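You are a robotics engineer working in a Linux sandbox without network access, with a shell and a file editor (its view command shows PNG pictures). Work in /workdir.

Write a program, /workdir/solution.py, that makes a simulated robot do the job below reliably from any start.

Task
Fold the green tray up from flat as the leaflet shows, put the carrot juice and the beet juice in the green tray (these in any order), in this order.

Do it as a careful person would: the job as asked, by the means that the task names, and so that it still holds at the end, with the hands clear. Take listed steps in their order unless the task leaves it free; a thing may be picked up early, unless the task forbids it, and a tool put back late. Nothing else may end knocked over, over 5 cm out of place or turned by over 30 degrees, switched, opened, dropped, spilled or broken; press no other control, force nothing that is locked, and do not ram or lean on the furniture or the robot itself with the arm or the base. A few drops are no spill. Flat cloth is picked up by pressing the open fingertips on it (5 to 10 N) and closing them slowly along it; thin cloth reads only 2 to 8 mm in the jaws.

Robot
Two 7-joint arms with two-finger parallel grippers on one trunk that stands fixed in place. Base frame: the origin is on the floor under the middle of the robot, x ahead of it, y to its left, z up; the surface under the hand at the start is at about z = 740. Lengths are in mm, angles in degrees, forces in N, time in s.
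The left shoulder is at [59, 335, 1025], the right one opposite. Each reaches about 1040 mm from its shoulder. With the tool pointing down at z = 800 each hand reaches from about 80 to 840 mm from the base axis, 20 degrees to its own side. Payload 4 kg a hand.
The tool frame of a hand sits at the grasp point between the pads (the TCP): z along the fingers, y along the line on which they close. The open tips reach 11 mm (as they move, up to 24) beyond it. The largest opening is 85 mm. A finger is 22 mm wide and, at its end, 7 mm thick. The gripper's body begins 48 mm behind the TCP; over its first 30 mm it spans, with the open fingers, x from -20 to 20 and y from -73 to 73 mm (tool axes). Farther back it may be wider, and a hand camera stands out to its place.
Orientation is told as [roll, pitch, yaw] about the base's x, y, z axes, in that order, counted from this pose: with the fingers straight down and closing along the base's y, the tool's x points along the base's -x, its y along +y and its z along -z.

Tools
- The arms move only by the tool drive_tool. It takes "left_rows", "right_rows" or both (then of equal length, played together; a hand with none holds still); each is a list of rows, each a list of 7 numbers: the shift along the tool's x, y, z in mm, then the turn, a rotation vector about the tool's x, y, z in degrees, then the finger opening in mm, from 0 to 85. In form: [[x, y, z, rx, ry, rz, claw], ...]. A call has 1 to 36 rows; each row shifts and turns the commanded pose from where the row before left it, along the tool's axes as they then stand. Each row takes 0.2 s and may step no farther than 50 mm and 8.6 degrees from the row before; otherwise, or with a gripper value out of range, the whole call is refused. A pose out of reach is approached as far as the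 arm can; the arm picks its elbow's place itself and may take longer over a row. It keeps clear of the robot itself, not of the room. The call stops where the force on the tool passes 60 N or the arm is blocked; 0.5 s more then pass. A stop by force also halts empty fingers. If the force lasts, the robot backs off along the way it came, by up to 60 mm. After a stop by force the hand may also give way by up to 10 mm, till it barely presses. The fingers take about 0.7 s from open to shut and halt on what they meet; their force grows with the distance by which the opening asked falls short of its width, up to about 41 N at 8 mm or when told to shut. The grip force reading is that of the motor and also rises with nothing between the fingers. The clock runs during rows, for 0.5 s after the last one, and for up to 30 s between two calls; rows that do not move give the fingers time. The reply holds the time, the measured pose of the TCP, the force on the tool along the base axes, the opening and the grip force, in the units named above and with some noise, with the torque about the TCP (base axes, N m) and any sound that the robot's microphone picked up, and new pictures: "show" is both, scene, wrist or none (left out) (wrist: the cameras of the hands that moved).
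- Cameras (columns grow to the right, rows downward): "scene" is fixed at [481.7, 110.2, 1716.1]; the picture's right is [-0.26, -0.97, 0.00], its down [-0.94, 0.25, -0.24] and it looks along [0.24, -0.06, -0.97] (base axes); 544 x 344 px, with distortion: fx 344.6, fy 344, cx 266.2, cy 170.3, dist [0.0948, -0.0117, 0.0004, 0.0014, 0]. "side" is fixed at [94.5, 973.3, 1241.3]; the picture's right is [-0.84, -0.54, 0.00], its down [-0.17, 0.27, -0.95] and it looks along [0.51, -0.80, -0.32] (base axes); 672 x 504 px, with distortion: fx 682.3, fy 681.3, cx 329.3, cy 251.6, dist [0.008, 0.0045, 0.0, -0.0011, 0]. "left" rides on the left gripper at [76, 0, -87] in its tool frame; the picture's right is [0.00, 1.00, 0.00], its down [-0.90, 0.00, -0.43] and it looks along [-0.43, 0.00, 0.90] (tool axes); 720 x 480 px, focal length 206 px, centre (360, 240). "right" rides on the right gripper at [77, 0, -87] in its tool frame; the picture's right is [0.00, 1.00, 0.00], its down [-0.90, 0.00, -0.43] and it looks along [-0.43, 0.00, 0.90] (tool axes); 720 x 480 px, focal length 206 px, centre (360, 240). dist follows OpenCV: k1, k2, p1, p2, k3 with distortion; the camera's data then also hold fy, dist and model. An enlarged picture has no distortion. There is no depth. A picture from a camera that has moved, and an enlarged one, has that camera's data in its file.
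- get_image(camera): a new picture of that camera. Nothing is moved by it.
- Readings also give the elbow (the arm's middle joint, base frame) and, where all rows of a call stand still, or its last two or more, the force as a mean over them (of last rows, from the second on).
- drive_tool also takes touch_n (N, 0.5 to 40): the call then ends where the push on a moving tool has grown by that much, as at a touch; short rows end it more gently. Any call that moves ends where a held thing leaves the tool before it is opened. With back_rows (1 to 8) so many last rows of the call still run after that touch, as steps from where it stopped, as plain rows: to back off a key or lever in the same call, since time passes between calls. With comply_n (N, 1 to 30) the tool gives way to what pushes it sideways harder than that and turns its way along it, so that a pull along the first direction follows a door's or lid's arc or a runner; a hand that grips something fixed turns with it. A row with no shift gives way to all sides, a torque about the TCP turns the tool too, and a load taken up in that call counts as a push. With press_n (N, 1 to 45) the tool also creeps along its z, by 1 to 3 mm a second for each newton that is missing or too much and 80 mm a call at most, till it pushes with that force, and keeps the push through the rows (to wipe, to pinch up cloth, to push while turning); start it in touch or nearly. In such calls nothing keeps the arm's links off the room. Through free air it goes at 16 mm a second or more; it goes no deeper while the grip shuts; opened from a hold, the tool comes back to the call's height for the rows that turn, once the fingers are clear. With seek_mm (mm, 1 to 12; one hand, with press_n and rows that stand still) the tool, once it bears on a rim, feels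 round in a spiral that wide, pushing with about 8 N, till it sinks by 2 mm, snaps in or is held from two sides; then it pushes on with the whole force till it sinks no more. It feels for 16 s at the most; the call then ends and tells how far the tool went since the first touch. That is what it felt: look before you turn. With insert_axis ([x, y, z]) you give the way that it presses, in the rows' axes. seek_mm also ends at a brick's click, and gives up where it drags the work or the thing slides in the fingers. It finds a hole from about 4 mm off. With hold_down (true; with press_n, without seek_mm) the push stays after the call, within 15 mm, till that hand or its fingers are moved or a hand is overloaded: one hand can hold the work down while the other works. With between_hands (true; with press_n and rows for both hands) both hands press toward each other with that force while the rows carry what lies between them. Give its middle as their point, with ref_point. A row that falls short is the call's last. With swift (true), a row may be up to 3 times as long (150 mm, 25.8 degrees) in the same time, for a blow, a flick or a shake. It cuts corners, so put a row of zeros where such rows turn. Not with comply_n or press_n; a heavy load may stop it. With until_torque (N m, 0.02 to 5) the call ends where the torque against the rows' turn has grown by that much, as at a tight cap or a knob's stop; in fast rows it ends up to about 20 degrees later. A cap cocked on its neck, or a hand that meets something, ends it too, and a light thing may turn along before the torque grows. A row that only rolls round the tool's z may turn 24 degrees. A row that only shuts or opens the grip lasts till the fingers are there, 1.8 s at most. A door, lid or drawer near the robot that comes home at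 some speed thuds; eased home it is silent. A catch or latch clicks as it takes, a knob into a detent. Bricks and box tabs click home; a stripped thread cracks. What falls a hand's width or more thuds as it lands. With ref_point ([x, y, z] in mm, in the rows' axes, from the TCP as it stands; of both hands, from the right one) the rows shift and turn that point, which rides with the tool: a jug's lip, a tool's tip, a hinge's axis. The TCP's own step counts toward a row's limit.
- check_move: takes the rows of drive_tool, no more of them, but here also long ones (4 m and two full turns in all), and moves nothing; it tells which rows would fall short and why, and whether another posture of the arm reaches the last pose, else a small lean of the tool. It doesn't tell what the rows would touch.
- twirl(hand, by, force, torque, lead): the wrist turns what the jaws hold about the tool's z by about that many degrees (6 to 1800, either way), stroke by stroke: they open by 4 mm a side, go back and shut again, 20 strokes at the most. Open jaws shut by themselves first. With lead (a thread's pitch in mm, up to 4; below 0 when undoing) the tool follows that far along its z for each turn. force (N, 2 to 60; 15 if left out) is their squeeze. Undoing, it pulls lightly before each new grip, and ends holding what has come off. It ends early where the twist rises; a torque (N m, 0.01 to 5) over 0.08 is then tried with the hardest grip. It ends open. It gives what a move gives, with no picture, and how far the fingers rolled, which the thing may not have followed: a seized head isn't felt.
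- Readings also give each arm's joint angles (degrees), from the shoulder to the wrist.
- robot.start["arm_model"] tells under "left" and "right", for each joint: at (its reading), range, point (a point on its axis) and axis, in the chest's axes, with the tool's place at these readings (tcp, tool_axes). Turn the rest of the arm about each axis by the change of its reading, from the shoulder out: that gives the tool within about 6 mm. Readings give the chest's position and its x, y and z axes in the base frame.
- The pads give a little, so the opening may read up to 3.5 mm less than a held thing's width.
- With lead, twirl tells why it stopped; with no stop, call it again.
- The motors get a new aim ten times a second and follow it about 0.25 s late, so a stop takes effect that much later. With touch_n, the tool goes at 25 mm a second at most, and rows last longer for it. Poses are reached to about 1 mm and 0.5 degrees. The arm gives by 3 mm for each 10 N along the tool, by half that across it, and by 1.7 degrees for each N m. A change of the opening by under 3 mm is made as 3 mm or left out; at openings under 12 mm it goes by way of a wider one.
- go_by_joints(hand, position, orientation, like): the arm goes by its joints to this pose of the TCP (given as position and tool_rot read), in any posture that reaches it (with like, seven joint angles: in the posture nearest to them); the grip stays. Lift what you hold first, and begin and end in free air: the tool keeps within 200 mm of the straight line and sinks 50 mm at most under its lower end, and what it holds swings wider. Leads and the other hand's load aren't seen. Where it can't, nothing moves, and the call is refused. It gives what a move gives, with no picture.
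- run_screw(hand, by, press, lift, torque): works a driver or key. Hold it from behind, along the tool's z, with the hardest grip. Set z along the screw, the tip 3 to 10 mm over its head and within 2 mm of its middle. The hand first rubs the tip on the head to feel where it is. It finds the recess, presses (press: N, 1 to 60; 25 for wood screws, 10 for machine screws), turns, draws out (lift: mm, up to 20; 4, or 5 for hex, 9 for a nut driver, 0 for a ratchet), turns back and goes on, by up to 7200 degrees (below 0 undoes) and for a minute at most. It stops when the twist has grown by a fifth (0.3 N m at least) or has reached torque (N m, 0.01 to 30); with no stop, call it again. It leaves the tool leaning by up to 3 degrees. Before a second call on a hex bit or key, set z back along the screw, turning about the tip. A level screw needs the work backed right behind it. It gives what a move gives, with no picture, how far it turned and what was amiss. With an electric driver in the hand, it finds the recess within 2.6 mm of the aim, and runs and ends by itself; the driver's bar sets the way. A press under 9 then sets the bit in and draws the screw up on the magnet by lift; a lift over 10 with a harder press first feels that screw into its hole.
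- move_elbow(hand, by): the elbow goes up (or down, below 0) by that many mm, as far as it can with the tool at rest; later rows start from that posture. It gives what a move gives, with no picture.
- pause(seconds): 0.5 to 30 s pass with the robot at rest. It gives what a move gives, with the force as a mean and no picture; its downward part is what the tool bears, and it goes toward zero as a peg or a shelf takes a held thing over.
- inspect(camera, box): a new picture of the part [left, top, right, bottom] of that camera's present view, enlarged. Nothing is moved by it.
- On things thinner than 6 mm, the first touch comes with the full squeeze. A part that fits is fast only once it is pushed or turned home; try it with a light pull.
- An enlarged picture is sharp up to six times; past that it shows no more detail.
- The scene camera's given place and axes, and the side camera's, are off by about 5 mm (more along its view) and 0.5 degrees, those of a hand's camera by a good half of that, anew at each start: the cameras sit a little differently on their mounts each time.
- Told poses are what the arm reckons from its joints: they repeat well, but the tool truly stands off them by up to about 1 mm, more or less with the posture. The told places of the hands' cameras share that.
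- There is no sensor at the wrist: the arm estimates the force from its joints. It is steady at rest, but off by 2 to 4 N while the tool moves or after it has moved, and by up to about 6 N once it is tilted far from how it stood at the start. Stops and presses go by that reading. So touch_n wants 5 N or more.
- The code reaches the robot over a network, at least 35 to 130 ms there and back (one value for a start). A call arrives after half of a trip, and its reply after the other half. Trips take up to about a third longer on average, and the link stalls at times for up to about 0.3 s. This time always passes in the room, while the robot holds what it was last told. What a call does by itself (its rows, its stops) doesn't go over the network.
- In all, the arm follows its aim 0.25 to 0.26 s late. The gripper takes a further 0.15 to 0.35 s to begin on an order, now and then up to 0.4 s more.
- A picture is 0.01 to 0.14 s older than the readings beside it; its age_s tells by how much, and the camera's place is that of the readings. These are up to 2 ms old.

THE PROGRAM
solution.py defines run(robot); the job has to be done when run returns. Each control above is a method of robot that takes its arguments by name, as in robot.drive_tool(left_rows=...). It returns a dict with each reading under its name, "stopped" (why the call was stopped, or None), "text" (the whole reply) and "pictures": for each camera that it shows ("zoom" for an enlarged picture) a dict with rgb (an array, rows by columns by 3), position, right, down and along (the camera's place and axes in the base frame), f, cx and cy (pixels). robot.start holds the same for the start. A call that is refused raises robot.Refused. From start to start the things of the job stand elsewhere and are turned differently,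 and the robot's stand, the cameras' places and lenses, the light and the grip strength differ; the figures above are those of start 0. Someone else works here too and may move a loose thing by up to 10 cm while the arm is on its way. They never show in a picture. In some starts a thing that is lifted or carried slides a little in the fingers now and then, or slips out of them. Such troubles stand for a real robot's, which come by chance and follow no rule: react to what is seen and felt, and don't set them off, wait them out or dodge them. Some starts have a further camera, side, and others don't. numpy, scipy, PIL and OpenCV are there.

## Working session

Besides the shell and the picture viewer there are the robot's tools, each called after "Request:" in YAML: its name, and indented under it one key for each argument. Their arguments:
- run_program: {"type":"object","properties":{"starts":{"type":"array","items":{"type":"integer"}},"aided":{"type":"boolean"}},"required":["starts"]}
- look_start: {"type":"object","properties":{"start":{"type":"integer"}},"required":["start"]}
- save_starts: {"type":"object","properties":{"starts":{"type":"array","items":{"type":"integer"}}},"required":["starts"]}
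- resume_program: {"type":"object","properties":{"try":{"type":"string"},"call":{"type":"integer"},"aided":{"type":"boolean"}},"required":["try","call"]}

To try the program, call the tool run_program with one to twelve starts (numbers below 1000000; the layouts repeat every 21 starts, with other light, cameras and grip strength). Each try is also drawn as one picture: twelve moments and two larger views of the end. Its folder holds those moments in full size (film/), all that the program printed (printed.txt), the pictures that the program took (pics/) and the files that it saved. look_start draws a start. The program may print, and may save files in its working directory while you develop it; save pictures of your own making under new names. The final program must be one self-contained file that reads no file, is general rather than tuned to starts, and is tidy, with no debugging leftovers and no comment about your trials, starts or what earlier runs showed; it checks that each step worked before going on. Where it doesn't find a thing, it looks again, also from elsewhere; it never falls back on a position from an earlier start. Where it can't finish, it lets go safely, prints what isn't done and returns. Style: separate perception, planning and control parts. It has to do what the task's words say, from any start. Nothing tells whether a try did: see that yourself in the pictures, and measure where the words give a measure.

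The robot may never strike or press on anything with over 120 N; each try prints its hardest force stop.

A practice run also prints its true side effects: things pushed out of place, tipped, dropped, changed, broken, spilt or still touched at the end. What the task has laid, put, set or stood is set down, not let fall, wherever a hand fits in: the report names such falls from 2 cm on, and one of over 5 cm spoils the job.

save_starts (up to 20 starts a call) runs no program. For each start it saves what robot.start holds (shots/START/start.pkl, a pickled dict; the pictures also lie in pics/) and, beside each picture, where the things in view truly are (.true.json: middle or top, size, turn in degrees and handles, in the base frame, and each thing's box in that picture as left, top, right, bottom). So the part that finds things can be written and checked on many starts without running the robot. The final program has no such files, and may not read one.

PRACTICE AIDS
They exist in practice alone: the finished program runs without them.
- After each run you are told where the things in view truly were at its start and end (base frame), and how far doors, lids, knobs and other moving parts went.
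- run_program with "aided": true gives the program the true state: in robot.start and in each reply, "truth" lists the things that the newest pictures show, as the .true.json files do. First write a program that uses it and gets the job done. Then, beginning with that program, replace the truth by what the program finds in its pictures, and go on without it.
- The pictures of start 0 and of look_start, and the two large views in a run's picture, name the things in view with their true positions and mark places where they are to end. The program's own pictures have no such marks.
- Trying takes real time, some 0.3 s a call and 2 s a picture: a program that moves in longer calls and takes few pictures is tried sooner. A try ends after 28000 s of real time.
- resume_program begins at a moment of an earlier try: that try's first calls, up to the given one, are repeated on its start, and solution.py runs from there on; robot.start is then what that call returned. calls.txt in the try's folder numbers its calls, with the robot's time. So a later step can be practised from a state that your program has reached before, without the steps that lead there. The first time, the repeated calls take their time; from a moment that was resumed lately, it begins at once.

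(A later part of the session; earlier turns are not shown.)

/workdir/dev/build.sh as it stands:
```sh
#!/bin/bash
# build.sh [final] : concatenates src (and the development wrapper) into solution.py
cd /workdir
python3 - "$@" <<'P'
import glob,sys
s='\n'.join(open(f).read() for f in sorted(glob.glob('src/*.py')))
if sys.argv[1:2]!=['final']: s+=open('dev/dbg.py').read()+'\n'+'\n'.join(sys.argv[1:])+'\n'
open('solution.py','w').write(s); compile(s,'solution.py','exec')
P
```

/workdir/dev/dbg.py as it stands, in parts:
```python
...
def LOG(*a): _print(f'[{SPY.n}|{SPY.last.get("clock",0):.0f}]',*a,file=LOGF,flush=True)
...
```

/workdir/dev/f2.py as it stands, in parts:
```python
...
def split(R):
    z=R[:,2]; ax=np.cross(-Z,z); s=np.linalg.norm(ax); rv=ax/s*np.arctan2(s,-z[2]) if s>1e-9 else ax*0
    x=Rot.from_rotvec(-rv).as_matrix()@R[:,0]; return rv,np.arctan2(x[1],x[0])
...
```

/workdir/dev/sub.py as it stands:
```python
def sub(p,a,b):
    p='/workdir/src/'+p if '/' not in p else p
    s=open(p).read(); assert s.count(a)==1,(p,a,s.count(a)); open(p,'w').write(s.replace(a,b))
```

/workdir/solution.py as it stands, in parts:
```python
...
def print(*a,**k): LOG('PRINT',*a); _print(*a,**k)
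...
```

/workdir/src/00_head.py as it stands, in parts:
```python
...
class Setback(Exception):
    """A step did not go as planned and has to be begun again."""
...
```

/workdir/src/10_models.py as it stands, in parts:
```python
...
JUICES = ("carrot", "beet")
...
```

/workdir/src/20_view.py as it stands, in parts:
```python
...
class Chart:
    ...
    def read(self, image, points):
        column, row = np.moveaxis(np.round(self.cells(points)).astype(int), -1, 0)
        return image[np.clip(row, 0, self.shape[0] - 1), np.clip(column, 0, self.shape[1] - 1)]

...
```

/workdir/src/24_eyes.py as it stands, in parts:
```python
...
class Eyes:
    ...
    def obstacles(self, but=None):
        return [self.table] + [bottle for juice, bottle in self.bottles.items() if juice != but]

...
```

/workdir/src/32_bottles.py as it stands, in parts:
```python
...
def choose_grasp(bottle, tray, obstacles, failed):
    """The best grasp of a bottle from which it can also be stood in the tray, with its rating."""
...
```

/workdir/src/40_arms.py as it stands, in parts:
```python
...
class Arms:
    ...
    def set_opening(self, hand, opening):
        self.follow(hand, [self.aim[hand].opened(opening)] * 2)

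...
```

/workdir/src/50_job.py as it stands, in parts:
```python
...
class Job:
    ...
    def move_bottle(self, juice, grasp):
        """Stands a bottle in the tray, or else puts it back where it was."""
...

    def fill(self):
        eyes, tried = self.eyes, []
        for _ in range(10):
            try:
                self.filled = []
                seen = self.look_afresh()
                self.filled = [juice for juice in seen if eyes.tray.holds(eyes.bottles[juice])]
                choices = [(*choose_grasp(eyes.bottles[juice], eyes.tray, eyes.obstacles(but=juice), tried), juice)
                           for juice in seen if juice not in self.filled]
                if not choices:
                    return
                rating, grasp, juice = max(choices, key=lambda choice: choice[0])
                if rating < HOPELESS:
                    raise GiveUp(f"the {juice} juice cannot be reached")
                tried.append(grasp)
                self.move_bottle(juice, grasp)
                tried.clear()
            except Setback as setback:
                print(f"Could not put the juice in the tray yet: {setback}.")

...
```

```bash
cd /workdir; dev/build.sh "RESUME=('042_start45/look_319_tray.pkl',16)" "$(cat dev/e_loop.py)" "SEED=2;CYCLES=12;MODE='top'"; ls runs | tail -5
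```

```text
056_start45
057_start45
058_start45
059_start45
060_start45
```

Request:
resume_program:
  try: "042_start45"
  call: 316
  aided: true

```text
start 45: the program ran to its end; ended at 902 s after 191 calls; force stops 0; side effects: beet juice was let fall 4 cm into its place; picture: runs/061_start45/film.png
truly, at the start (base frame, mm): green tray middle [623.0, 99.0, 741.0], turned 95.0 degrees; carrot juice middle [794.0, 194.0, 806.0], turned -31.0 degrees; green tray inside top [619.0, 99.0, 742.0], turned 95.0 degrees; beet juice middle [860.0, 27.0, 806.0], turned 107.0 degrees; green tray right inner wall middle [608.0, 272.0, 741.0], turned to -0.0 degrees (shut 90.0, open 0.0); juicing bowl middle [640.0, -229.0, 776.0], turned 0.0 degrees; green tray right wall top middle [611.0, 244.0, 741.0], turned to -0.0 degrees (shut 90.0, open 0.0); green tray right back ear middle [533.0, 205.0, 741.0], turned to -0.0 degrees (shut 90.0, open 0.0); green tray right outer wall middle [613.0, 216.0, 741.0], turned to 0.0 degrees (shut 90.0, open 0.0); wiper cage middle [575.0, -363.0, 765.0], turned -90.0 degrees; green tray left inner wall middle [637.0, -73.0, 741.0], turned to -0.0 degrees (shut 90.0, open 0.0); green tray left back ear middle [552.0, -20.0, 741.0], turned to 0.0 degrees (shut 90.0, open 0.0); green tray left wall top middle [635.0, -46.0, 741.0], turned to -0.0 degrees (shut 90.0, open 0.0); green tray right front ear middle [694.0, 218.0, 741.0], turned to -0.0 degrees (shut 90.0, open 0.0); green tray left outer wall middle [633.0, -17.0, 741.0], turned to 0.0 degrees (shut 90.0, open 0.0); cone strainer middle [706.0, -362.0, 768.0], turned -90.0 degrees
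truly, at the end (base frame, mm): green tray middle [554.0, 78.0, 741.0], turned 90.0 degrees; carrot juice middle [554.0, 125.0, 808.0], turned 25.0 degrees; green tray inside top [550.0, 78.0, 742.0], turned 90.0 degrees; beet juice middle [783.0, -37.0, 765.0], turned 129.0 degrees; wiper cage middle [575.0, -363.0, 765.0], turned -90.0 degrees; green tray right wall top middle [554.0, 167.0, 793.0], turned to 88.5 degrees (shut 90.0, open 0.0); green tray right outer wall middle [554.0, 169.0, 767.0], turned to 89.5 degrees (shut 90.0, open 0.0); green tray right inner wall middle [554.0, 164.0, 768.0], turned to 90.7 degrees (shut 90.0, open 0.0); green tray back wall middle [499.0, 78.0, 767.0], turned to 90.6 degrees (shut 90.0, open 0.0); juicing bowl middle [640.0, -229.0, 776.0], turned 0.0 degrees; cone strainer middle [706.0, -362.0, 768.0], turned -90.0 degrees; motor base middle [615.0, -602.0, 822.0], turned -90.0 degrees; green tray front wall middle [611.0, 79.0, 767.0], turned to 89.4 degrees (shut 90.0, open 0.0); green tray left wall top middle [555.0, -10.0, 793.0], turned to 88.3 degrees (shut 90.0, open 0.0); green tray left back ear middle [523.0, -10.0, 765.0], turned to 89.5 degrees (shut 90.0, open 0.0); juice beaker middle [735.0, -477.0, 788.0], turned -90.0 degrees
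truly, parts that move: green tray right inner wall turns from 90 (shut) to 0 (open) degrees: -0 at the start, -0 to 90.7 on the way, 90.7 at the end; green tray right wall top turns from 90 (shut) to 0 (open) degrees: -0 at the start, -0 to 88.5 on the way, 88.5 at the end; green tray right back ear turns from 90 (shut) to 0 (open) degrees: -0 at the start, -0 to 89.5 on the way, 89.5 at the end; green tray right outer wall turns from 90 (shut) to 0 (open) degrees: 0 at the start, 0 to 89.5 on the way, 89.5 at the end; green tray left inner wall turns from 90 (shut) to 0 (open) degrees: -0 at the start, -0 to 90.9 on the way, 90.9 at the end; green tray left back ear turns from 90 (shut) to 0 (open) degrees: 0 at the start, 0 to 89.5 on the way, 89.5 at the end; green tray left wall top turns from 90 (shut) to 0 (open) degrees: -0 at the start, -0 to 88.3 on the way, 88.3 at the end; green tray right front ear turns from 90 (shut) to 0 (open) degrees: -0 at the start, -0 to 89.5 on the way, 89.5 at the end
Could not put the juice in the tray yet: the fingers did not shut on its body.
Could not put the juice in the tray yet: the fingers did not shut on its body.
```

```bash
cd /workdir; cat runs/061_start45/log.txt | cut -c1-220; ls runs/061_start45 | tail -50
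```

```text
[4|561]  bottle carrot True [791.5 191.6 806.3]  like 0.65 [-2.5 -2.4] 0
[4|561]  bottle beet True [857.1  26.8 806.3]  like 0.78 [-2.9 -0.2] 0
[4|561]  tray 0.91 [553.7  77.8 -90.2] err[-1.3 -0.2 -0.2] FW=88/91 BW=88/89 LFE=90 LBE=90/90 LOW=90/90 LWT=87/88 LIW=92/91 RFE=90/90 RBE=90/90 ROW=90/90 RWT=87/88 RIW=92/91
[10|574] pick carrot Grasp(hand='left', angle=np.float64(105.0), lean=np.float64(45.0), camera=1)
[20|589]  feel False -7.9 [1.7, 2.0, 1.9]
[21|591]  grip 49.2 28.0
[25|596]  bottle carrot False [556.6 124.6 884.3]  like 0.00 [-0.4  0.6] 0
[27|596]  held [-0.7  0.4 -1.4] 0 49.2
[29|601]  feel True 1.3 [2.4, -0.4, -1.7]
[31|604]  placed [-47.   -0.    1.6]
[35|610]  bottle carrot True [554.  122.6 807.9]  like 0.52 [-0.  -1.4] 0
[35|610]  tray 0.78 [557.2  77.4 -89.9] err[ 3.2 -0.6  0.1]
[35|610] pick beet Grasp(hand='left', angle=np.float64(195.0), lean=np.float64(45.0), camera=1)
[45|630]  feel False -8.3 [0.5, -1.1, 0.2]
[46|632]  grip 49.5 27.7
[50|638]  bottle beet False [557.3  30.4 884.3]  like 0.00 [-0.7 -1.6] 0
[52|638]  held [ 0.6  0.5 -1.4] 0 49.5
[54|643]  feel True 1.2 [0.1, -0.2, -0.3]
[56|647]  placed [47.  -0.   1.6]
[60|662]  bottle beet True [554.4  30.3 807.9]  like 0.66 [ 0.4 -1.7] 0
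[60|662]  tray 0.62 [557.   77.4 -90.1] err[ 3.  -0.6 -0.1]
[61|662]  tray 0.61 [556.7  77.6 -89.9] err[ 2.7 -0.4  0.1]
[61|662] pick carrot Grasp(hand='left', angle=np.float64(75.0), lean=np.float64(45.0), camera=1)
[71|674]  feel False -7.3 [2.0, 1.1, 2.5]
[72|676]  grip 49.5 28.8
[82|705] CASE 0 carrot [751.0, 10.0, 806.0] [ 67.9 194.3  65.7] tilt 0 dir 228
[83|705]  bottle carrot True [749.8   9.5 806.3]  like 0.69 [-1.2 -0.5] 0
[83|705]  tray 0.79 [556.9  77.6 -89.7] err[ 2.9 -0.4  0.3]
[83|705] pick carrot Grasp(hand='left', angle=np.float64(105.0), lean=np.float64(45.0), camera=1)
[93|719]  feel False -8.0 [0.8, 1.5, -0.4]
[94|721]  grip 49.5 25.6
[98|726]  bottle carrot False [556.7 124.6 884.3]  like 0.00 [-0.3 -0.4] 0
[98|726]  tray 0.83 [553.6  77.9 -89.8] err[-0.4 -0.1  0.2]
[100|726]  held [ 0.   0.4 -0.2] 0 49.5
[102|731]  feel True 0.6 [2.3, -0.3, -0.8]
[104|735]  placed [-47.    0.    1.6]
[108|740]  bottle carrot True [555.7 124.1 807.9]  like 0.54 [ 1.7 -0.9] 0
[108|740]  tray 0.62 [557.1  77.5 -90.2] err[ 3.1 -0.5 -0.2]
[109|740] RESULT [(array([-48.,  -3.,  68.]), 0), (array([45., -3., 68.]), 0)] ['carrot', 'beet'] [557.1  77.5 -90.2]
[110|740]  tray 0.62 [556.8  77.6 -89.9] err[ 2.8 -0.4  0.1]
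[110|740] pick beet Grasp(hand='right', angle=np.float64(300.0), lean=np.float64(45.0), camera=1)
[120|754]  feel False -8.5 [1.3, -0.5, -0.4]
[121|756]  grip 49.2 25.3
[130|782] CASE 1 beet [783.0, -38.0, 765.0] [116.1 225.9  24.7] tilt 90 dir 36
[131|782]  bottle beet False [553.2  31.5 806.3]  like -0.02 [-229.8   69.5] 90
[131|782]  tray 0.65 [557.   77.6 -90.1] err[ 3.  -0.4 -0.1]
[134|788]  bottle beet True [780.8 -39.3 766.3] LYING like 0.82 [-2.2 -1.3] 90
[139|800] pick beet Grasp(hand='left', angle=np.float64(-25.0), lean=np.float64(87.0), camera=np.float64(1.0))
[148|816]   TEXT left hand out of reach, approached as far as the arm can: row 1 (row 1: joint 4 at its end (1 is at the shoulder); short by 3.0 mm and 3.0 degrees)
[149|817]   TEXT left hand out of reach, approached as far as the arm can: row 2 (row 2: joint 4 at its end (1 is at the shoulder); short by 9.0 mm and 1.0 degrees)
[149|817]  feel False 22.1 [1.6, 0.5, -0.1]
[152|822] PRINT Could not put the juice in the tray yet: the fingers did not shut on its body.
[156|833]  tray 0.79 [557.1  77.4 -89.9] err[ 3.1 -0.6  0.1] LFE=90/90
[164|849] pick beet Grasp(hand='left', angle=np.float64(-25.0), lean=np.float64(87.0), camera=np.float64(1.0))
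[172|865]  bottle beet True [776.3 -39.7 772.9] LYING like 0.83 [-6.7 -1.7] 90
[173|866]   TEXT left hand out of reach, approached as far as the arm can: row 1 (row 1: joint 4 at its end (1 is at the shoulder); short by 4.0 mm and 5.0 degrees)
[174|867]   TEXT left hand out of reach, approached as far as the arm can: row 2 (row 2: joint 4 at its end (1 is at the shoulder); short by 9.0 mm and 1.0 degrees)
[174|867]  feel False 22.1 [1.5, -0.6, 0.4]
[177|873] PRINT Could not put the juice in the tray yet: the fingers did not shut on its body.
[181|885]  tray 0.79 [557.   77.3 -89.9] err[ 3.  -0.7  0.1]
[189|900] GIVEUP the beet juice cannot be reached
[190|900] RESULT [(array([-47.,  -2.,  68.]), 0), (array([116., 227.,  25.]), 90)] ['carrot'] [556.1  78.1 -89.9]
[191|900] end [556.1  78.1 -89.9] err[2.1 0.1 0.1] FW=88/91 BW=88/89 LFE=90/90 LBE=90/90 LOW=90/90 LWT=87/88 LIW=92/91 RFE=90/90 RBE=90/90 ROW=90/90 RWT=87/88 RIW=92/91 real 336s cpu 24s
calls.txt
film
film.png
log.txt
pics
printed.txt
solution.py
table.pkl
```

View /workdir/runs/061_start45/film.png

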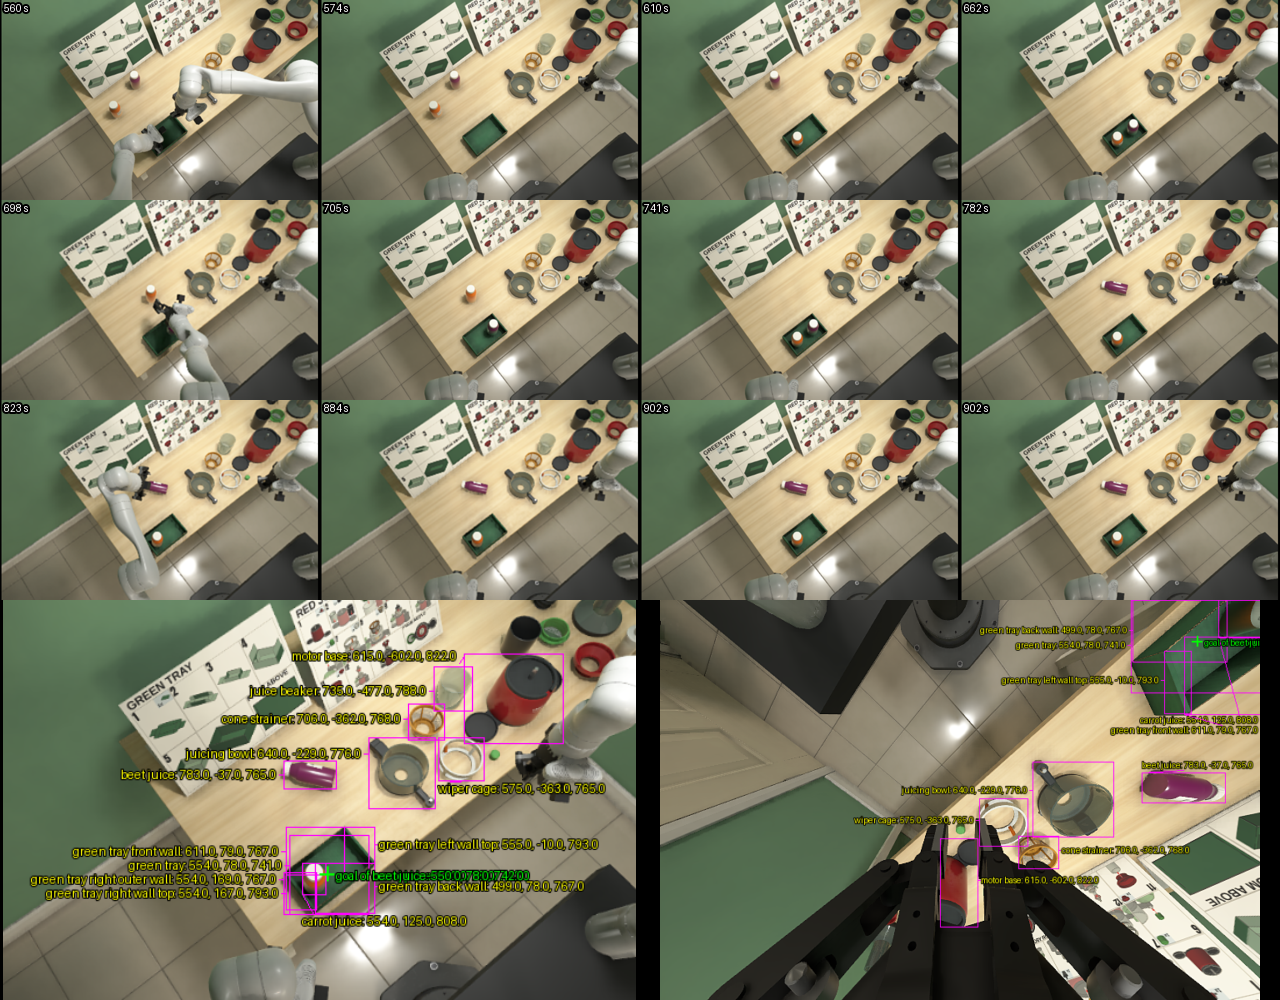

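```bash
cd /workdir; python3 - <<'E'
exec(open('/workdir/dev/sub.py').read())
sub('50_job.py','''    def fill(self):
        eyes, tried = self.eyes, []
''','''    def fill(self):
        """Goes on till both bottles have been set down in the tray and are seen standing there."""
        eyes, tried, stood = self.eyes, [], set()
''')
sub('50_job.py','''                choices = [(*choose_grasp(eyes.bottles[juice], eyes.tray, eyes.obstacles(but=juice), tried), juice)
                           for juice in seen if juice not in self.filled]
''','''                stood &= set(self.filled) | (set(JUICES) - set(seen))
                choices = [(*choose_grasp(eyes.bottles[juice], eyes.tray, eyes.obstacles(but=juice), tried), juice)
                           for juice in seen if juice not in stood]
''')
sub('50_job.py','''                self.move_bottle(juice, grasp)
                tried.clear()
''','''                self.move_bottle(juice, grasp)
                stood.add(juice)
                tried.clear()
''')
sub('50_job.py','''                stood &= set(self.filled) | (set(JUICES) - set(seen))
''','''                stood -= set(seen) - set(self.filled)
''')
E
cat > dev/e_drop.py <<'E'
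SAVE=False
def EDIT(s):
    sd=s.set_down; n=[0]
    def drop(hand,pose):
        n[0]+=1
        if n[0] in (1,3):
            s.arms.set_opening(hand,70); s.arms.robot.pause(seconds=2); LOG('dropped'); raise Setback('harness drop')
        sd(hand,pose)
    s.set_down=drop
E
dev/build.sh "RESUME=('042_start45/look_319_tray.pkl',16)" "$(cat dev/e_drop.py)"
```

```text
(no output)
```

Request:
resume_program:
  try: "042_start45"
  call: 316
  aided: true

```text
start 45: the program ran to its end; ended at 734 s after 120 calls; force stops 0; side effects: gift beet was dropped, not set down; beet juice was let fall 7 cm into its place; picture: runs/062_start45/film.png
truly, at the start (base frame, mm): green tray middle [623.0, 99.0, 741.0], turned 95.0 degrees; carrot juice middle [794.0, 194.0, 806.0], turned -31.0 degrees; green tray inside top [619.0, 99.0, 742.0], turned 95.0 degrees; beet juice middle [860.0, 27.0, 806.0], turned 107.0 degrees; green tray right inner wall middle [608.0, 272.0, 741.0], turned to -0.0 degrees (shut 90.0, open 0.0); juicing bowl middle [640.0, -229.0, 776.0], turned 0.0 degrees; green tray right wall top middle [611.0, 244.0, 741.0], turned to -0.0 degrees (shut 90.0, open 0.0); green tray right back ear middle [533.0, 205.0, 741.0], turned to -0.0 degrees (shut 90.0, open 0.0); green tray right outer wall middle [613.0, 216.0, 741.0], turned to 0.0 degrees (shut 90.0, open 0.0); wiper cage middle [575.0, -363.0, 765.0], turned -90.0 degrees; green tray left inner wall middle [637.0, -73.0, 741.0], turned to -0.0 degrees (shut 90.0, open 0.0); green tray left back ear middle [552.0, -20.0, 741.0], turned to 0.0 degrees (shut 90.0, open 0.0); green tray left wall top middle [635.0, -46.0, 741.0], turned to -0.0 degrees (shut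 90.0, open 0.0); green tray right front ear middle [694.0, 218.0, 741.0], turned to -0.0 degrees (shut 90.0, open 0.0); green tray left outer wall middle [633.0, -17.0, 741.0], turned to 0.0 degrees (shut 90.0, open 0.0); cone strainer middle [706.0, -362.0, 768.0], turned -90.0 degrees
truly, at the end (base frame, mm): green tray middle [558.0, 32.0, 741.0], turned 84.0 degrees; carrot juice middle [553.0, -22.0, 808.0], turned -68.0 degrees; green tray inside top [554.0, 32.0, 742.0], turned 84.0 degrees; beet juice middle [562.0, 80.0, 808.0], turned 95.0 degrees; wiper cage middle [575.0, -363.0, 765.0], turned -90.0 degrees; green tray right wall top middle [567.0, 120.0, 793.0], turned to 88.5 degrees (shut 90.0, open 0.0); green tray right outer wall middle [567.0, 122.0, 767.0], turned to 89.5 degrees (shut 90.0, open 0.0); green tray right inner wall middle [567.0, 117.0, 768.0], turned to 90.7 degrees (shut 90.0, open 0.0); juicing bowl middle [640.0, -229.0, 776.0], turned 0.0 degrees; green tray left wall top middle [549.0, -57.0, 793.0], turned to 88.6 degrees (shut 90.0, open 0.0); cone strainer middle [706.0, -362.0, 768.0], turned -90.0 degrees; green tray left outer wall middle [549.0, -59.0, 767.0], turned to 89.5 degrees (shut 90.0, open 0.0); green tray back wall middle [502.0, 37.0, 767.0], turned to 90.6 degrees (shut 90.0, open 0.0); green tray left inner wall middle [549.0, -54.0, 768.0], turned to 90.6 degrees (shut 90.0, open 0.0); motor base middle [615.0, -602.0, 822.0], turned -90.0 degrees; juice beaker middle [735.0, -477.0, 788.0], turned -90.0 degrees
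truly, parts that move: green tray right inner wall turns from 90 (shut) to 0 (open) degrees: -0 at the start, -0 to 90.7 on the way, 90.7 at the end; green tray right wall top turns from 90 (shut) to 0 (open) degrees: -0 at the start, -0 to 88.5 on the way, 88.5 at the end; green tray right back ear turns from 90 (shut) to 0 (open) degrees: -0 at the start, -0 to 89.5 on the way, 89.5 at the end; green tray right outer wall turns from 90 (shut) to 0 (open) degrees: 0 at the start, 0 to 89.5 on the way, 89.5 at the end; green tray left inner wall turns from 90 (shut) to 0 (open) degrees: -0 at the start, -0 to 90.9 on the way, 90.6 at the end; green tray left back ear turns from 90 (shut) to 0 (open) degrees: 0 at the start, 0 to 89.5 on the way, 89.5 at the end; green tray left wall top turns from 90 (shut) to 0 (open) degrees: -0 at the start, -0 to 88.6 on the way, 88.6 at the end; green tray right front ear turns from 90 (shut) to 0 (open) degrees: -0 at the start, -0 to 89.5 on the way, 89.5 at the end
Could not put the juice in the tray yet: harness drop.
Could not put the juice in the tray yet: harness drop.
The tray is folded and holds both juices.
```

```bash
cd /workdir; cat runs/062_start45/log.txt | cut -c1-200
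```

```text
[4|561]  bottle carrot True [791.5 191.6 806.3]  like 0.65 [-2.5 -2.4] 0
[4|561]  bottle beet True [857.1  26.8 806.3]  like 0.78 [-2.9 -0.2] 0
[4|561]  tray 0.91 [553.5  77.8 -90. ] err[-1.5 -0.2 -0. ] FW=88/91 BW=88/89 LFE=90 LBE=90/90 LOW=90/90 LWT=87/88 LIW=92/91 RFE=90/90 RBE=90/90 ROW=90/90 RWT=87/88 RIW=92/91
[10|575] pick carrot Grasp(hand='left', angle=np.float64(105.0), lean=np.float64(45.0), camera=1)
[20|590]  feel False -8.6 [2.0, 0.2, 1.0]
[21|592]  grip 49.2 26.1
[25|598]  bottle carrot False [556.2 124.4 884.3]  like 0.00 [0.2 0.4] 0
[27|598]  held [-0.6  0.4 -0.3] 0 49.2
[29|602] dropped
[30|603] PRINT Could not put the juice in the tray yet: harness drop.
[34|609]  bottle carrot True [582.9  -0.9 767.7] LYING like 0.68 [ 6.9 -0.9] 67
[34|609]  tray 0.80 [563.2  30.9 -94.8] err[ 1.2 -1.1  0.2]
[37|614]  bottle carrot True [576.9  -9.9 776.6] LYING like 0.51 [ 0.9 -9.9] 67
[37|614]  tray 0.82 [563.7  31.9 -94.5] err[ 1.7 -0.1  0.5]
[42|625]  bottle carrot True [574.2   0.6 788.1] LYING like 0.89 [-1.8  0.6] 67
[42|625]  tray 0.85 [563.7  31.6 -94.5] err[ 1.7 -0.4  0.5] LFE=90/90
[42|625] pick carrot Grasp(hand='left', angle=np.float64(25.0), lean=np.float64(60.0), camera=np.float64(1.0))
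[52|641]  feel False -8.3 [0.4, 0.0, -0.3]
[53|643]  grip 49.5 29.3
[60|656]  bottle carrot False [560.  -15.3 884.3]  like 0.00 [-0.   5.7] 1
[62|656]  held [ 0.  -4.2  0.9] 1 49.2
[64|662]  feel True -0.9 [2.0, 0.8, 2.5]
[66|665]  placed [47.  -0.   1.6]
[70|670]  bottle carrot True [553.  -24.  807.9]  like 0.57 [ 0. -2.] 0
[70|670]  tray 0.79 [558.7  30.2 -95.9] err[ 0.7 -1.8  0.1]
[70|670] pick beet Grasp(hand='left', angle=np.float64(120.0), lean=np.float64(45.0), camera=1)
[80|684]  feel False -7.4 [1.3, 0.5, 0.8]
[81|686]  grip 49.5 26.8
[85|692]  bottle beet False [563.5  77.  884.3]  like 0.00 [-0.5  1. ] 0
[85|692]  tray 0.82 [557.4  31.4 -96. ] err[-0.6 -0.6 -0. ]
[87|692]  held [ 0.3 -0.5 -2.4] 0 49.5
[89|697] dropped
[90|698] PRINT Could not put the juice in the tray yet: harness drop.
[94|703]  bottle beet True [566.5  75.5 806.3]  like 0.61 [ 0.5 -1.5] 0
[94|703]  tray 0.64 [559.   30.4 -95.9] err[ 1.  -1.6  0.1]
[94|703] pick beet Grasp(hand='left', angle=np.float64(75.0), lean=np.float64(45.0), camera=1)
[104|715]  feel False -7.6 [1.8, -0.1, 1.0]
[105|717]  grip 49.5 26.2
[109|720]  bottle beet False [563.8  77.2 884.3]  like 0.00 [-0.2 -1.8] 0
[109|720]  tray 0.83 [557.2  31.4 -96. ] err[-0.8 -0.6  0. ]
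[111|720]  held [0.4 1.2 1.3] 0 49.5
[113|725]  feel True -1.0 [1.6, -0.7, -1.0]
[115|728]  placed [-47.    0.    1.6]
[119|733]  bottle beet True [562.5  79.7 807.9]  like 0.61 [ 0.5 -0.3] 0
[119|733]  tray 0.62 [558.8  30.2 -95.9] err[ 0.8 -1.8  0.1]
[119|733] PRINT The tray is folded and holds both juices.
[120|733] end [558.8  30.2 -95.9] err[ 0.8 -1.8  0.1] FW=88/91 BW=88/91 LFE=90/90 LBE=90/90 LOW=90/90 LWT=87/88 LIW=92/91 RFE=90/90 RBE=90/90 ROW=90/90 RWT=87/89 RIW=92/91 real 182s cpu 17s
```

```bash
cd /workdir; dev/build.sh final; python3 - <<'E'
import ast,re,collections
s=open('solution.py').read()
print('lines',s.count('\n'),'long',[i+1 for i,l in enumerate(s.split('\n')) if len(l)>120])
t=ast.parse(s)
defs=[]
for n in ast.walk(t):
    if isinstance(n,(ast.FunctionDef,ast.ClassDef)): defs.append(n.name)
for n in t.body:
    if isinstance(n,ast.Assign):
        for x in ast.walk(n.targets[0]):
            if isinstance(x,ast.Name): defs.append(x.id)
    if isinstance(n,(ast.Import,ast.ImportFrom)): defs+= [a.asname or a.name for a in n.names]
print('unused',[d for d in set(defs) if len(re.findall(r'\b'+d+r'\b',s))<2])
for f in ast.walk(t):
    if isinstance(f,ast.FunctionDef):
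        st={x.id for x in ast.walk(f) if isinstance(x,ast.Name) and isinstance(x.ctx,ast.Store)}
        ld={x.id for x in ast.walk(f) if isinstance(x,ast.Name) and isinstance(x.ctx,ast.Load)}
        if st-ld-{'_'}: print(f.name,st-ld)
print(re.findall(r'open\(|pickle|truth|imwrite',s))
E
cp solution.py dev/final_063.py
```

```text
lines 1956 long []
unused ['run', '__getitem__']
[]
```

Request:
run_program:
  starts: [112,113,114,115,116,117,118,119,120,121,122,123]

```text
start 112: the program ran to its end; ended at 642 s after 354 calls; force stops 0; side effects: none; picture: runs/063_start112/film.png
truly, at the start (base frame, mm): green tray middle [568.0, -113.0, 741.0], turned -81.0 degrees; carrot juice middle [543.0, 108.0, 806.0], turned 129.0 degrees; green tray inside top [572.0, -113.0, 742.0], turned -81.0 degrees; beet juice middle [678.0, 53.0, 806.0], turned -110.0 degrees; green tray right front ear middle [505.0, -237.0, 741.0], turned to 0.0 degrees (shut 90.0, open 0.0); green tray right outer wall middle [585.0, -229.0, 741.0], turned to 0.0 degrees (shut 90.0, open 0.0); green tray front wall middle [487.0, -125.0, 741.0], turned to -0.0 degrees (shut 90.0, open 0.0); green tray right wall top middle [590.0, -257.0, 741.0], turned to -0.0 degrees (shut 90.0, open 0.0); green tray right inner wall middle [594.0, -285.0, 741.0], turned to -0.0 degrees (shut 90.0, open 0.0); green tray left inner wall middle [542.0, 58.0, 741.0], turned to -0.0 degrees (shut 90.0, open 0.0); green tray right back ear middle [664.0, -213.0, 741.0], turned to -0.0 degrees (shut 90.0, open 0.0); green tray left wall top middle [546.0, 30.0, 741.0], turned to -0.0 degrees (shut 90.0, open 0.0); green tray back wall middle [649.0, -101.0, 741.0], turned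 to -0.0 degrees (shut 90.0, open 0.0); green tray left outer wall middle [551.0, 2.0, 741.0], turned to 0.0 degrees (shut 90.0, open 0.0); green tray left front ear middle [472.0, -14.0, 741.0], turned to -0.0 degrees (shut 90.0, open 0.0); green tray left back ear middle [631.0, 10.0, 741.0], turned to 0.0 degrees (shut 90.0, open 0.0)
truly, at the end (base frame, mm): green tray middle [477.0, -118.0, 741.0], turned -77.0 degrees; carrot juice middle [467.0, -71.0, 808.0], turned 129.0 degrees; green tray inside top [481.0, -117.0, 742.0], turned -77.0 degrees; beet juice middle [487.0, -163.0, 808.0], turned -105.0 degrees; green tray right wall top middle [497.0, -205.0, 793.0], turned to 88.6 degrees (shut 90.0, open 0.0); green tray right front ear middle [466.0, -212.0, 766.0], turned to 89.5 degrees (shut 90.0, open 0.0); green tray right outer wall middle [498.0, -207.0, 767.0], turned to 89.5 degrees (shut 90.0, open 0.0); green tray right inner wall middle [497.0, -202.0, 768.0], turned to 90.6 degrees (shut 90.0, open 0.0); green tray front wall middle [422.0, -131.0, 767.0], turned to 89.4 degrees (shut 90.0, open 0.0); green tray back wall middle [532.0, -105.0, 767.0], turned to 89.4 degrees (shut 90.0, open 0.0); green tray left wall top middle [456.0, -32.0, 793.0], turned to 88.7 degrees (shut 90.0, open 0.0); green tray left front ear middle [425.0, -39.0, 766.0], turned to 89.5 degrees (shut 90.0, open 0.0); green tray left inner wall middle [457.0, -35.0, 768.0], turned to 90.5 degrees (shut 90.0, open 0.0); green tray left outer wall middle [456.0, -30.0, 767.0], turned to 89.5 degrees (shut 90.0, open 0.0); green tray left back ear middle [487.0, -25.0, 766.0], turned to 89.5 degrees (shut 90.0, open 0.0); juicing bowl middle [721.0, -311.0, 776.0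], turned 45.0 degrees
truly, parts that move: green tray right front ear turns from 90 (shut) to 0 (open) degrees: 0 at the start, -78.6 to 172 on the way, 89.5 at the end; green tray right outer wall turns from 90 (shut) to 0 (open) degrees: 0 at the start, 0 to 90.5 on the way, 89.5 at the end; green tray front wall turns from 90 (shut) to 0 (open) degrees: -0 at the start, -0 to 165 on the way, 89.4 at the end; green tray right wall top turns from 90 (shut) to 0 (open) degrees: -0 at the start, -0 to 102.9 on the way, 88.6 at the end; green tray right inner wall turns from 90 (shut) to 0 (open) degrees: -0 at the start, -0 to 106.4 on the way, 90.6 at the end; green tray left inner wall turns from 90 (shut) to 0 (open) degrees: -0 at the start, -0 to 106.2 on the way, 90.5 at the end; green tray right back ear turns from 90 (shut) to 0 (open) degrees: -0 at the start, -76.1 to 172 on the way, 89.5 at the end; green tray left wall top turns from 90 (shut) to 0 (open) degrees: -0 at the start, -0 to 104.1 on the way, 88.7 at the end
The tray is folded and holds both juices.

start 113: the program ran to its end; ended at 649 s after 370 calls; force stops 0; side effects: none; picture: runs/063_start113/film.png
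truly, at the start (base frame, mm): green tray middle [658.0, 7.0, 741.0], turned -85.0 degrees; carrot juice middle [866.0, 142.0, 806.0], turned 97.0 degrees; green tray inside top [662.0, 7.0, 742.0], turned -85.0 degrees; beet juice middle [817.0, -51.0, 806.0], turned 156.0 degrees; juicing bowl middle [640.0, -279.0, 776.0], turned 0.0 degrees; green tray right front ear middle [588.0, -113.0, 741.0], turned to -0.0 degrees (shut 90.0, open 0.0); green tray right inner wall middle [673.0, -166.0, 741.0], turned to -0.0 degrees (shut 90.0, open 0.0); green tray right wall top middle [671.0, -138.0, 741.0], turned to -0.0 degrees (shut 90.0, open 0.0); green tray right outer wall middle [668.0, -110.0, 741.0], turned to 0.0 degrees (shut 90.0, open 0.0); wiper cage middle [575.0, -413.0, 765.0], turned -90.0 degrees; green tray front wall middle [576.0, 0.0, 741.0], turned to -0.0 degrees (shut 90.0, open 0.0); green tray right back ear middle [748.0, -99.0, 741.0], turned to 0.0 degrees (shut 90.0, open 0.0); cone strainer middle [706.0, -412.0, 768.0], turned -90.0 degrees; green tray left inner wall middle [643.0, 179.0, 741.0], turned to -0.0 degrees (shut 90.0, open 0.0); green tray left front ear middle [568.0, 112.0, 741.0], turned to -0.0 degrees (shut 90.0, open 0.0); green tray left wall top middle [646.0, 151.0, 741.0], turned to -0.0 degrees (shut 90.0, open 0.0)
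truly, at the end (base frame, mm): green tray middle [560.0, 97.0, 741.0], turned -91.0 degrees; carrot juice middle [557.0, 144.0, 808.0], turned 95.0 degrees; green tray inside top [564.0, 97.0, 742.0], turned -91.0 degrees; beet juice middle [557.0, 49.0, 808.0], turned 155.0 degrees; green tray left wall top middle [561.0, 186.0, 793.0], turned to 89.0 degrees (shut 90.0, open 0.0); wiper cage middle [575.0, -413.0, 765.0], turned -90.0 degrees; green tray left front ear middle [529.0, 186.0, 766.0], turned to 89.5 degrees (shut 90.0, open 0.0); green tray left outer wall middle [561.0, 188.0, 767.0], turned to 89.5 degrees (shut 90.0, open 0.0); green tray left inner wall middle [561.0, 183.0, 767.0], turned to 90.2 degrees (shut 90.0, open 0.0); green tray left back ear middle [593.0, 186.0, 766.0], turned to 89.5 degrees (shut 90.0, open 0.0); green tray front wall middle [504.0, 98.0, 767.0], turned to 89.4 degrees (shut 90.0, open 0.0); juicing bowl middle [640.0, -279.0, 776.0], turned 0.0 degrees; cone strainer middle [706.0, -412.0, 768.0], turned -90.0 degrees; green tray back wall middle [616.0, 97.0, 767.0], turned to 89.4 degrees (shut 90.0, open 0.0); green tray right wall top middle [559.0, 9.0, 793.0], turned to 88.4 degrees (shut 90.0, open 0.0); green tray right front ear middle [527.0, 9.0, 766.0], turned to 89.5 degrees (shut 90.0, open 0.0)
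truly, parts that move: green tray right front ear turns from 90 (shut) to 0 (open) degrees: -0 at the start, -75.4 to 169.5 on the way, 89.5 at the end; green tray right inner wall turns from 90 (shut) to 0 (open) degrees: -0 at the start, -0 to 106.3 on the way, 90.8 at the end; green tray right wall top turns from 90 (shut) to 0 (open) degrees: -0 at the start, -0 to 104.3 on the way, 88.4 at the end; green tray right outer wall turns from 90 (shut) to 0 (open) degrees: 0 at the start, 0 to 90.5 on the way, 89.5 at the end; green tray front wall turns from 90 (shut) to 0 (open) degrees: -0 at the start, -0 to 164.5 on the way, 89.4 at the end; green tray right back ear turns from 90 (shut) to 0 (open) degrees: 0 at the start, -75.1 to 168.8 on the way, 89.5 at the end; green tray left inner wall turns from 90 (shut) to 0 (open) degrees: -0 at the start, -0 to 105.5 on the way, 90.2 at the end; green tray left front ear turns from 90 (shut) to 0 (open) degrees: -0 at the start, -75.4 to 160.2 on the way, 89.5 at the end
The tray is folded and holds both juices.

start 114: the program ran to its end; ended at 670 s after 366 calls; force stops 0; side effects: none; picture: runs/063_start114/film.png
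truly, at the start (base frame, mm): green tray middle [646.0, 15.0, 741.0], turned -101.0 degrees; carrot juice middle [848.0, -140.0, 806.0], turned 119.0 degrees; green tray inside top [650.0, 14.0, 742.0], turned -101.0 degrees; beet juice middle [875.0, 93.0, 806.0], turned 85.0 degrees; green tray left front ear middle [590.0, 142.0, 741.0], turned to -0.0 degrees (shut 90.0, open 0.0); green tray left inner wall middle [681.0, 185.0, 741.0], turned to -0.0 degrees (shut 90.0, open 0.0); green tray left wall top middle [675.0, 158.0, 741.0], turned to -0.0 degrees (shut 90.0, open 0.0); green tray left outer wall middle [669.0, 130.0, 741.0], turned to 0.0 degrees (shut 90.0, open 0.0); green tray front wall middle [566.0, 31.0, 741.0], turned to -0.0 degrees (shut 90.0, open 0.0); green tray right inner wall middle [612.0, -155.0, 741.0], turned to -0.0 degrees (shut 90.0, open 0.0); green tray right front ear middle [545.0, -79.0, 741.0], turned to -0.0 degrees (shut 90.0, open 0.0); green tray right wall top middle [617.0, -127.0, 741.0], turned to -0.0 degrees (shut 90.0, open 0.0); green tray right outer wall middle [623.0, -100.0, 741.0], turned to 0.0 degrees (shut 90.0, open 0.0); green tray left back ear middle [747.0, 110.0, 741.0], turned to 0.0 degrees (shut 90.0, open 0.0); juicing bowl middle [690.0, -279.0, 776.0], turned 0.0 degrees; wiper cage middle [625.0, -413.0, 765.0], turned -90.0 degrees
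truly, at the end (base frame, mm): green tray middle [607.0, 77.0, 741.0], turned -96.0 degrees; carrot juice middle [611.0, 123.0, 808.0], turned 89.0 degrees; green tray inside top [611.0, 77.0, 742.0], turned -96.0 degrees; beet juice middle [602.0, 27.0, 808.0], turned 86.0 degrees; wiper cage middle [625.0, -413.0, 765.0], turned -90.0 degrees; green tray left wall top middle [615.0, 166.0, 793.0], turned to 89.1 degrees (shut 90.0, open 0.0); green tray left front ear middle [584.0, 169.0, 766.0], turned to 89.5 degrees (shut 90.0, open 0.0); green tray left outer wall middle [616.0, 168.0, 767.0], turned to 89.5 degrees (shut 90.0, open 0.0); green tray left inner wall middle [615.0, 163.0, 767.0], turned to 90.1 degrees (shut 90.0, open 0.0); green tray front wall middle [551.0, 83.0, 767.0], turned to 89.4 degrees (shut 90.0, open 0.0); green tray left back ear middle [647.0, 163.0, 766.0], turned to 89.5 degrees (shut 90.0, open 0.0); juicing bowl middle [690.0, -279.0, 776.0], turned 0.0 degrees; green tray right wall top middle [598.0, -11.0, 793.0], turned to 88.5 degrees (shut 90.0, open 0.0); cone strainer middle [756.0, -412.0, 768.0], turned -90.0 degrees; green tray right front ear middle [566.0, -8.0, 766.0], turned to 89.5 degrees (shut 90.0, open 0.0); green tray back wall middle [663.0, 72.0, 767.0], turned to 89.4 degrees (shut 90.0, open 0.0)
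truly, parts that move: green tray left front ear turns from 90 (shut) to 0 (open) degrees: -0 at the start, -76.5 to 161 on the way, 89.5 at the end; green tray left inner wall turns from 90 (shut) to 0 (open) degrees: -0 at the start, -0.6 to 105.3 on the way, 90.1 at the end; green tray left wall top turns from 90 (shut) to 0 (open) degrees: -0 at the start, -0.2 to 103.3 on the way, 89.1 at the end; green tray left outer wall turns from 90 (shut) to 0 (open) degrees: 0 at the start, 0 to 90.5 on the way, 89.5 at the end; green tray front wall turns from 90 (shut) to 0 (open) degrees: -0 at the start, -0 to 165 on the way, 89.4 at the end; green tray right inner wall turns from 90 (shut) to 0 (open) degrees: -0 at the start, -0 to 106.1 on the way, 90.7 at the end; green tray right front ear turns from 90 (shut) to 0 (open) degrees: -0 at the start, -76.5 to 172 on the way, 89.5 at the end; green tray right wall top turns from 90 (shut) to 0 (open) degrees: -0 at the start, -0 to 103.5 on the way, 88.5 at the end
The tray is folded and holds both juices.

start 115: the program ran to its end; ended at 717 s after 387 calls; force stops 0; side effects: none; picture: runs/063_start115/film.png
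truly, at the start (base frame, mm): green tray middle [659.0, -50.0, 741.0], turned -62.0 degrees; carrot juice middle [886.0, 129.0, 806.0], turned -114.0 degrees; green tray inside top [662.0, -48.0, 742.0], turned -62.0 degrees; beet juice middle [891.0, -93.0, 806.0], turned -107.0 degrees; green tray left inner wall middle [577.0, 103.0, 741.0], turned to -0.0 degrees (shut 90.0, open 0.0); green tray left wall top middle [590.0, 78.0, 741.0], turned to -0.0 degrees (shut 90.0, open 0.0); green tray right front ear middle [642.0, -187.0, 741.0], turned to -0.0 degrees (shut 90.0, open 0.0); green tray front wall middle [587.0, -89.0, 741.0], turned to -0.0 degrees (shut 90.0, open 0.0); green tray left outer wall middle [603.0, 53.0, 741.0], turned to 0.0 degrees (shut 90.0, open 0.0); green tray left front ear middle [535.0, 11.0, 741.0], turned to -0.0 degrees (shut 90.0, open 0.0); juicing bowl middle [690.0, -329.0, 776.0], turned 0.0 degrees; green tray left back ear middle [676.0, 88.0, 741.0], turned to 0.0 degrees (shut 90.0, open 0.0); green tray right outer wall middle [714.0, -153.0, 741.0], turned to 0.0 degrees (shut 90.0, open 0.0); wiper cage middle [625.0, -463.0, 765.0], turned -90.0 degrees; green tray right wall top middle [728.0, -178.0, 741.0], turned to -0.0 degrees (shut 90.0, open 0.0); green tray right inner wall middle [741.0, -202.0, 741.0], turned to -0.0 degrees (shut 90.0, open 0.0)
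truly, at the end (base frame, mm): green tray middle [600.0, 74.0, 741.0], turned -93.0 degrees; carrot juice middle [598.0, 25.0, 808.0], turned -114.0 degrees; green tray inside top [604.0, 74.0, 742.0], turned -93.0 degrees; beet juice middle [589.0, 121.0, 808.0], turned -107.0 degrees; green tray left wall top middle [604.0, 162.0, 793.0], turned to 88.8 degrees (shut 90.0, open 0.0); green tray left front ear middle [572.0, 164.0, 766.0], turned to 89.5 degrees (shut 90.0, open 0.0); wiper cage middle [625.0, -463.0, 765.0], turned -90.0 degrees; green tray left outer wall middle [604.0, 165.0, 767.0], turned to 89.5 degrees (shut 90.0, open 0.0); green tray left inner wall middle [604.0, 160.0, 767.0], turned to 90.4 degrees (shut 90.0, open 0.0); green tray left back ear middle [636.0, 161.0, 766.0], turned to 89.5 degrees (shut 90.0, open 0.0); green tray front wall middle [544.0, 76.0, 767.0], turned to 89.4 degrees (shut 90.0, open 0.0); juicing bowl middle [690.0, -329.0, 776.0], turned 0.0 degrees; green tray right wall top middle [596.0, -15.0, 793.0], turned to 88.7 degrees (shut 90.0, open 0.0); green tray right front ear middle [564.0, -13.0, 766.0], turned to 89.5 degrees (shut 90.0, open 0.0); green tray back wall middle [656.0, 71.0, 767.0], turned to 89.4 degrees (shut 90.0, open 0.0); green tray right outer wall middle [596.0, -17.0, 767.0], turned to 89.5 degrees (shut 90.0, open 0.0)
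truly, parts that move: green tray left inner wall turns from 90 (shut) to 0 (open) degrees: -0 at the start, -0 to 107.4 on the way, 90.4 at the end; green tray left wall top turns from 90 (shut) to 0 (open) degrees: -0 at the start, -0 to 102.9 on the way, 88.8 at the end; green tray right front ear turns from 90 (shut) to 0 (open) degrees: -0 at the start, -76 to 172 on the way, 89.5 at the end; green tray front wall turns from 90 (shut) to 0 (open) degrees: -0 at the start, -0.1 to 164.7 on the way, 89.4 at the end; green tray left outer wall turns from 90 (shut) to 0 (open) degrees: 0 at the start, 0 to 90.5 on the way, 89.5 at the end; green tray left front ear turns from 90 (shut) to 0 (open) degrees: -0 at the start, -76 to 161.6 on the way, 89.5 at the end; green tray left back ear turns from 90 (shut) to 0 (open) degrees: 0 at the start, -74.4 to 160.2 on the way, 89.5 at the end; green tray right outer wall turns from 90 (shut) to 0 (open) degrees: 0 at the start, 0 to 90.5 on the way, 89.5 at the end
The tray is folded and holds both juices.

start 116: the program ran to its end; ended at 650 s after 355 calls; force stops 0; side effects: none; picture: runs/063_start116/film.png
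truly, at the start (base frame, mm): green tray middle [672.0, 39.0, 741.0], turned -87.0 degrees; carrot juice middle [824.0, 71.0, 806.0], turned 3.0 degrees; green tray inside top [676.0, 39.0, 742.0], turned -87.0 degrees; beet juice middle [854.0, -51.0, 806.0], turned 92.0 degrees; green tray left front ear middle [586.0, 147.0, 741.0], turned to -0.0 degrees (shut 90.0, open 0.0); green tray left inner wall middle [663.0, 212.0, 741.0], turned to -0.0 degrees (shut 90.0, open 0.0); green tray left wall top middle [664.0, 184.0, 741.0], turned to -0.0 degrees (shut 90.0, open 0.0); green tray left outer wall middle [666.0, 156.0, 741.0], turned to 0.0 degrees (shut 90.0, open 0.0); green tray front wall middle [590.0, 35.0, 741.0], turned to -0.0 degrees (shut 90.0, open 0.0); green tray left back ear middle [746.0, 156.0, 741.0], turned to 0.0 degrees (shut 90.0, open 0.0); green tray right front ear middle [597.0, -78.0, 741.0], turned to -0.0 degrees (shut 90.0, open 0.0); green tray back wall middle [754.0, 43.0, 741.0], turned to -0.0 degrees (shut 90.0, open 0.0); green tray right inner wall middle [681.0, -134.0, 741.0], turned to -0.0 degrees (shut 90.0, open 0.0); green tray right wall top middle [679.0, -106.0, 741.0], turned to -0.0 degrees (shut 90.0, open 0.0); juicing bowl middle [640.0, -329.0, 776.0], turned 0.0 degrees; green tray right outer wall middle [678.0, -78.0, 741.0], turned to 0.0 degrees (shut 90.0, open 0.0)
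truly, at the end (base frame, mm): green tray middle [562.0, 41.0, 741.0], turned -100.0 degrees; carrot juice middle [570.0, 86.0, 808.0], turned 3.0 degrees; green tray inside top [566.0, 40.0, 742.0], turned -100.0 degrees; beet juice middle [555.0, -6.0, 808.0], turned 92.0 degrees; wiper cage middle [575.0, -463.0, 765.0], turned -90.0 degrees; green tray left wall top middle [578.0, 128.0, 793.0], turned to 88.5 degrees (shut 90.0, open 0.0); green tray left front ear middle [547.0, 134.0, 766.0], turned to 89.5 degrees (shut 90.0, open 0.0); juicing bowl middle [640.0, -329.0, 776.0], turned 0.0 degrees; green tray left outer wall middle [579.0, 131.0, 767.0], turned to 89.5 degrees (shut 90.0, open 0.0); green tray left inner wall middle [578.0, 126.0, 768.0], turned to 90.7 degrees (shut 90.0, open 0.0); green tray left back ear middle [610.0, 123.0, 766.0], turned to 89.5 degrees (shut 90.0, open 0.0); green tray right wall top middle [547.0, -46.0, 793.0], turned to 88.5 degrees (shut 90.0, open 0.0); green tray front wall middle [507.0, 51.0, 767.0], turned to 89.4 degrees (shut 90.0, open 0.0); green tray right front ear middle [515.0, -40.0, 766.0], turned to 89.5 degrees (shut 90.0, open 0.0); green tray right outer wall middle [546.0, -49.0, 767.0], turned to 89.5 degrees (shut 90.0, open 0.0); green tray right inner wall middle [547.0, -43.0, 768.0], turned to 90.7 degrees (shut 90.0, open 0.0)
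truly, parts that move: green tray left front ear turns from 90 (shut) to 0 (open) degrees: -0 at the start, -76.6 to 160.1 on the way, 89.5 at the end; green tray left inner wall turns from 90 (shut) to 0 (open) degrees: -0 at the start, -0 to 106.5 on the way, 90.7 at the end; green tray left wall top turns from 90 (shut) to 0 (open) degrees: -0 at the start, -0 to 103.2 on the way, 88.5 at the end; green tray left outer wall turns from 90 (shut) to 0 (open) degrees: 0 at the start, 0 to 90.5 on the way, 89.5 at the end; green tray front wall turns from 90 (shut) to 0 (open) degrees: -0 at the start, -0 to 165 on the way, 89.4 at the end; green tray left back ear turns from 90 (shut) to 0 (open) degrees: 0 at the start, -74.6 to 162.5 on the way, 89.5 at the end; green tray right front ear turns from 90 (shut) to 0 (open) degrees: -0 at the start, -76.6 to 172 on the way, 89.5 at the end; green tray back wall turns from 90 (shut) to 0 (open) degrees: -0 at the start, -0 to 164.1 on the way, 89.4 at the end
The tray is folded and holds both juices.

start 117: the program ran to its end; ended at 696 s after 377 calls; force stops 0; side effects: none; picture: runs/063_start117/film.png
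truly, at the start (base frame, mm): green tray middle [556.0, -124.0, 741.0], turned -26.0 degrees; carrot juice middle [541.0, 175.0, 806.0], turned -129.0 degrees; green tray inside top [558.0, -121.0, 742.0], turned -26.0 degrees; beet juice middle [676.0, -20.0, 806.0], turned -54.0 degrees; green tray front wall middle [520.0, -198.0, 741.0], turned to -0.0 degrees (shut 90.0, open 0.0); green tray right front ear middle [622.0, -246.0, 741.0], turned to -0.0 degrees (shut 90.0, open 0.0); green tray left front ear middle [420.0, -146.0, 741.0], turned to -0.0 degrees (shut 90.0, open 0.0); green tray right outer wall middle [661.0, -176.0, 741.0], turned to 0.0 degrees (shut 90.0, open 0.0); juicing bowl middle [721.0, -311.0, 776.0], turned 45.0 degrees; green tray right wall top middle [687.0, -189.0, 741.0], turned to -0.0 degrees (shut 90.0, open 0.0); green tray left back ear middle [491.0, -2.0, 741.0], turned to 0.0 degrees (shut 90.0, open 0.0); green tray left outer wall middle [452.0, -72.0, 741.0], turned to 0.0 degrees (shut 90.0, open 0.0); green tray right inner wall middle [712.0, -201.0, 741.0], turned to -0.0 degrees (shut 90.0, open 0.0); card tray leaflet middle [805.0, 179.0, 873.0], turned -42.0 degrees; green tray left wall top middle [426.0, -60.0, 741.0], turned to -0.0 degrees (shut 90.0, open 0.0); green tray back wall middle [593.0, -51.0, 741.0], turned to -0.0 degrees (shut 90.0, open 0.0)
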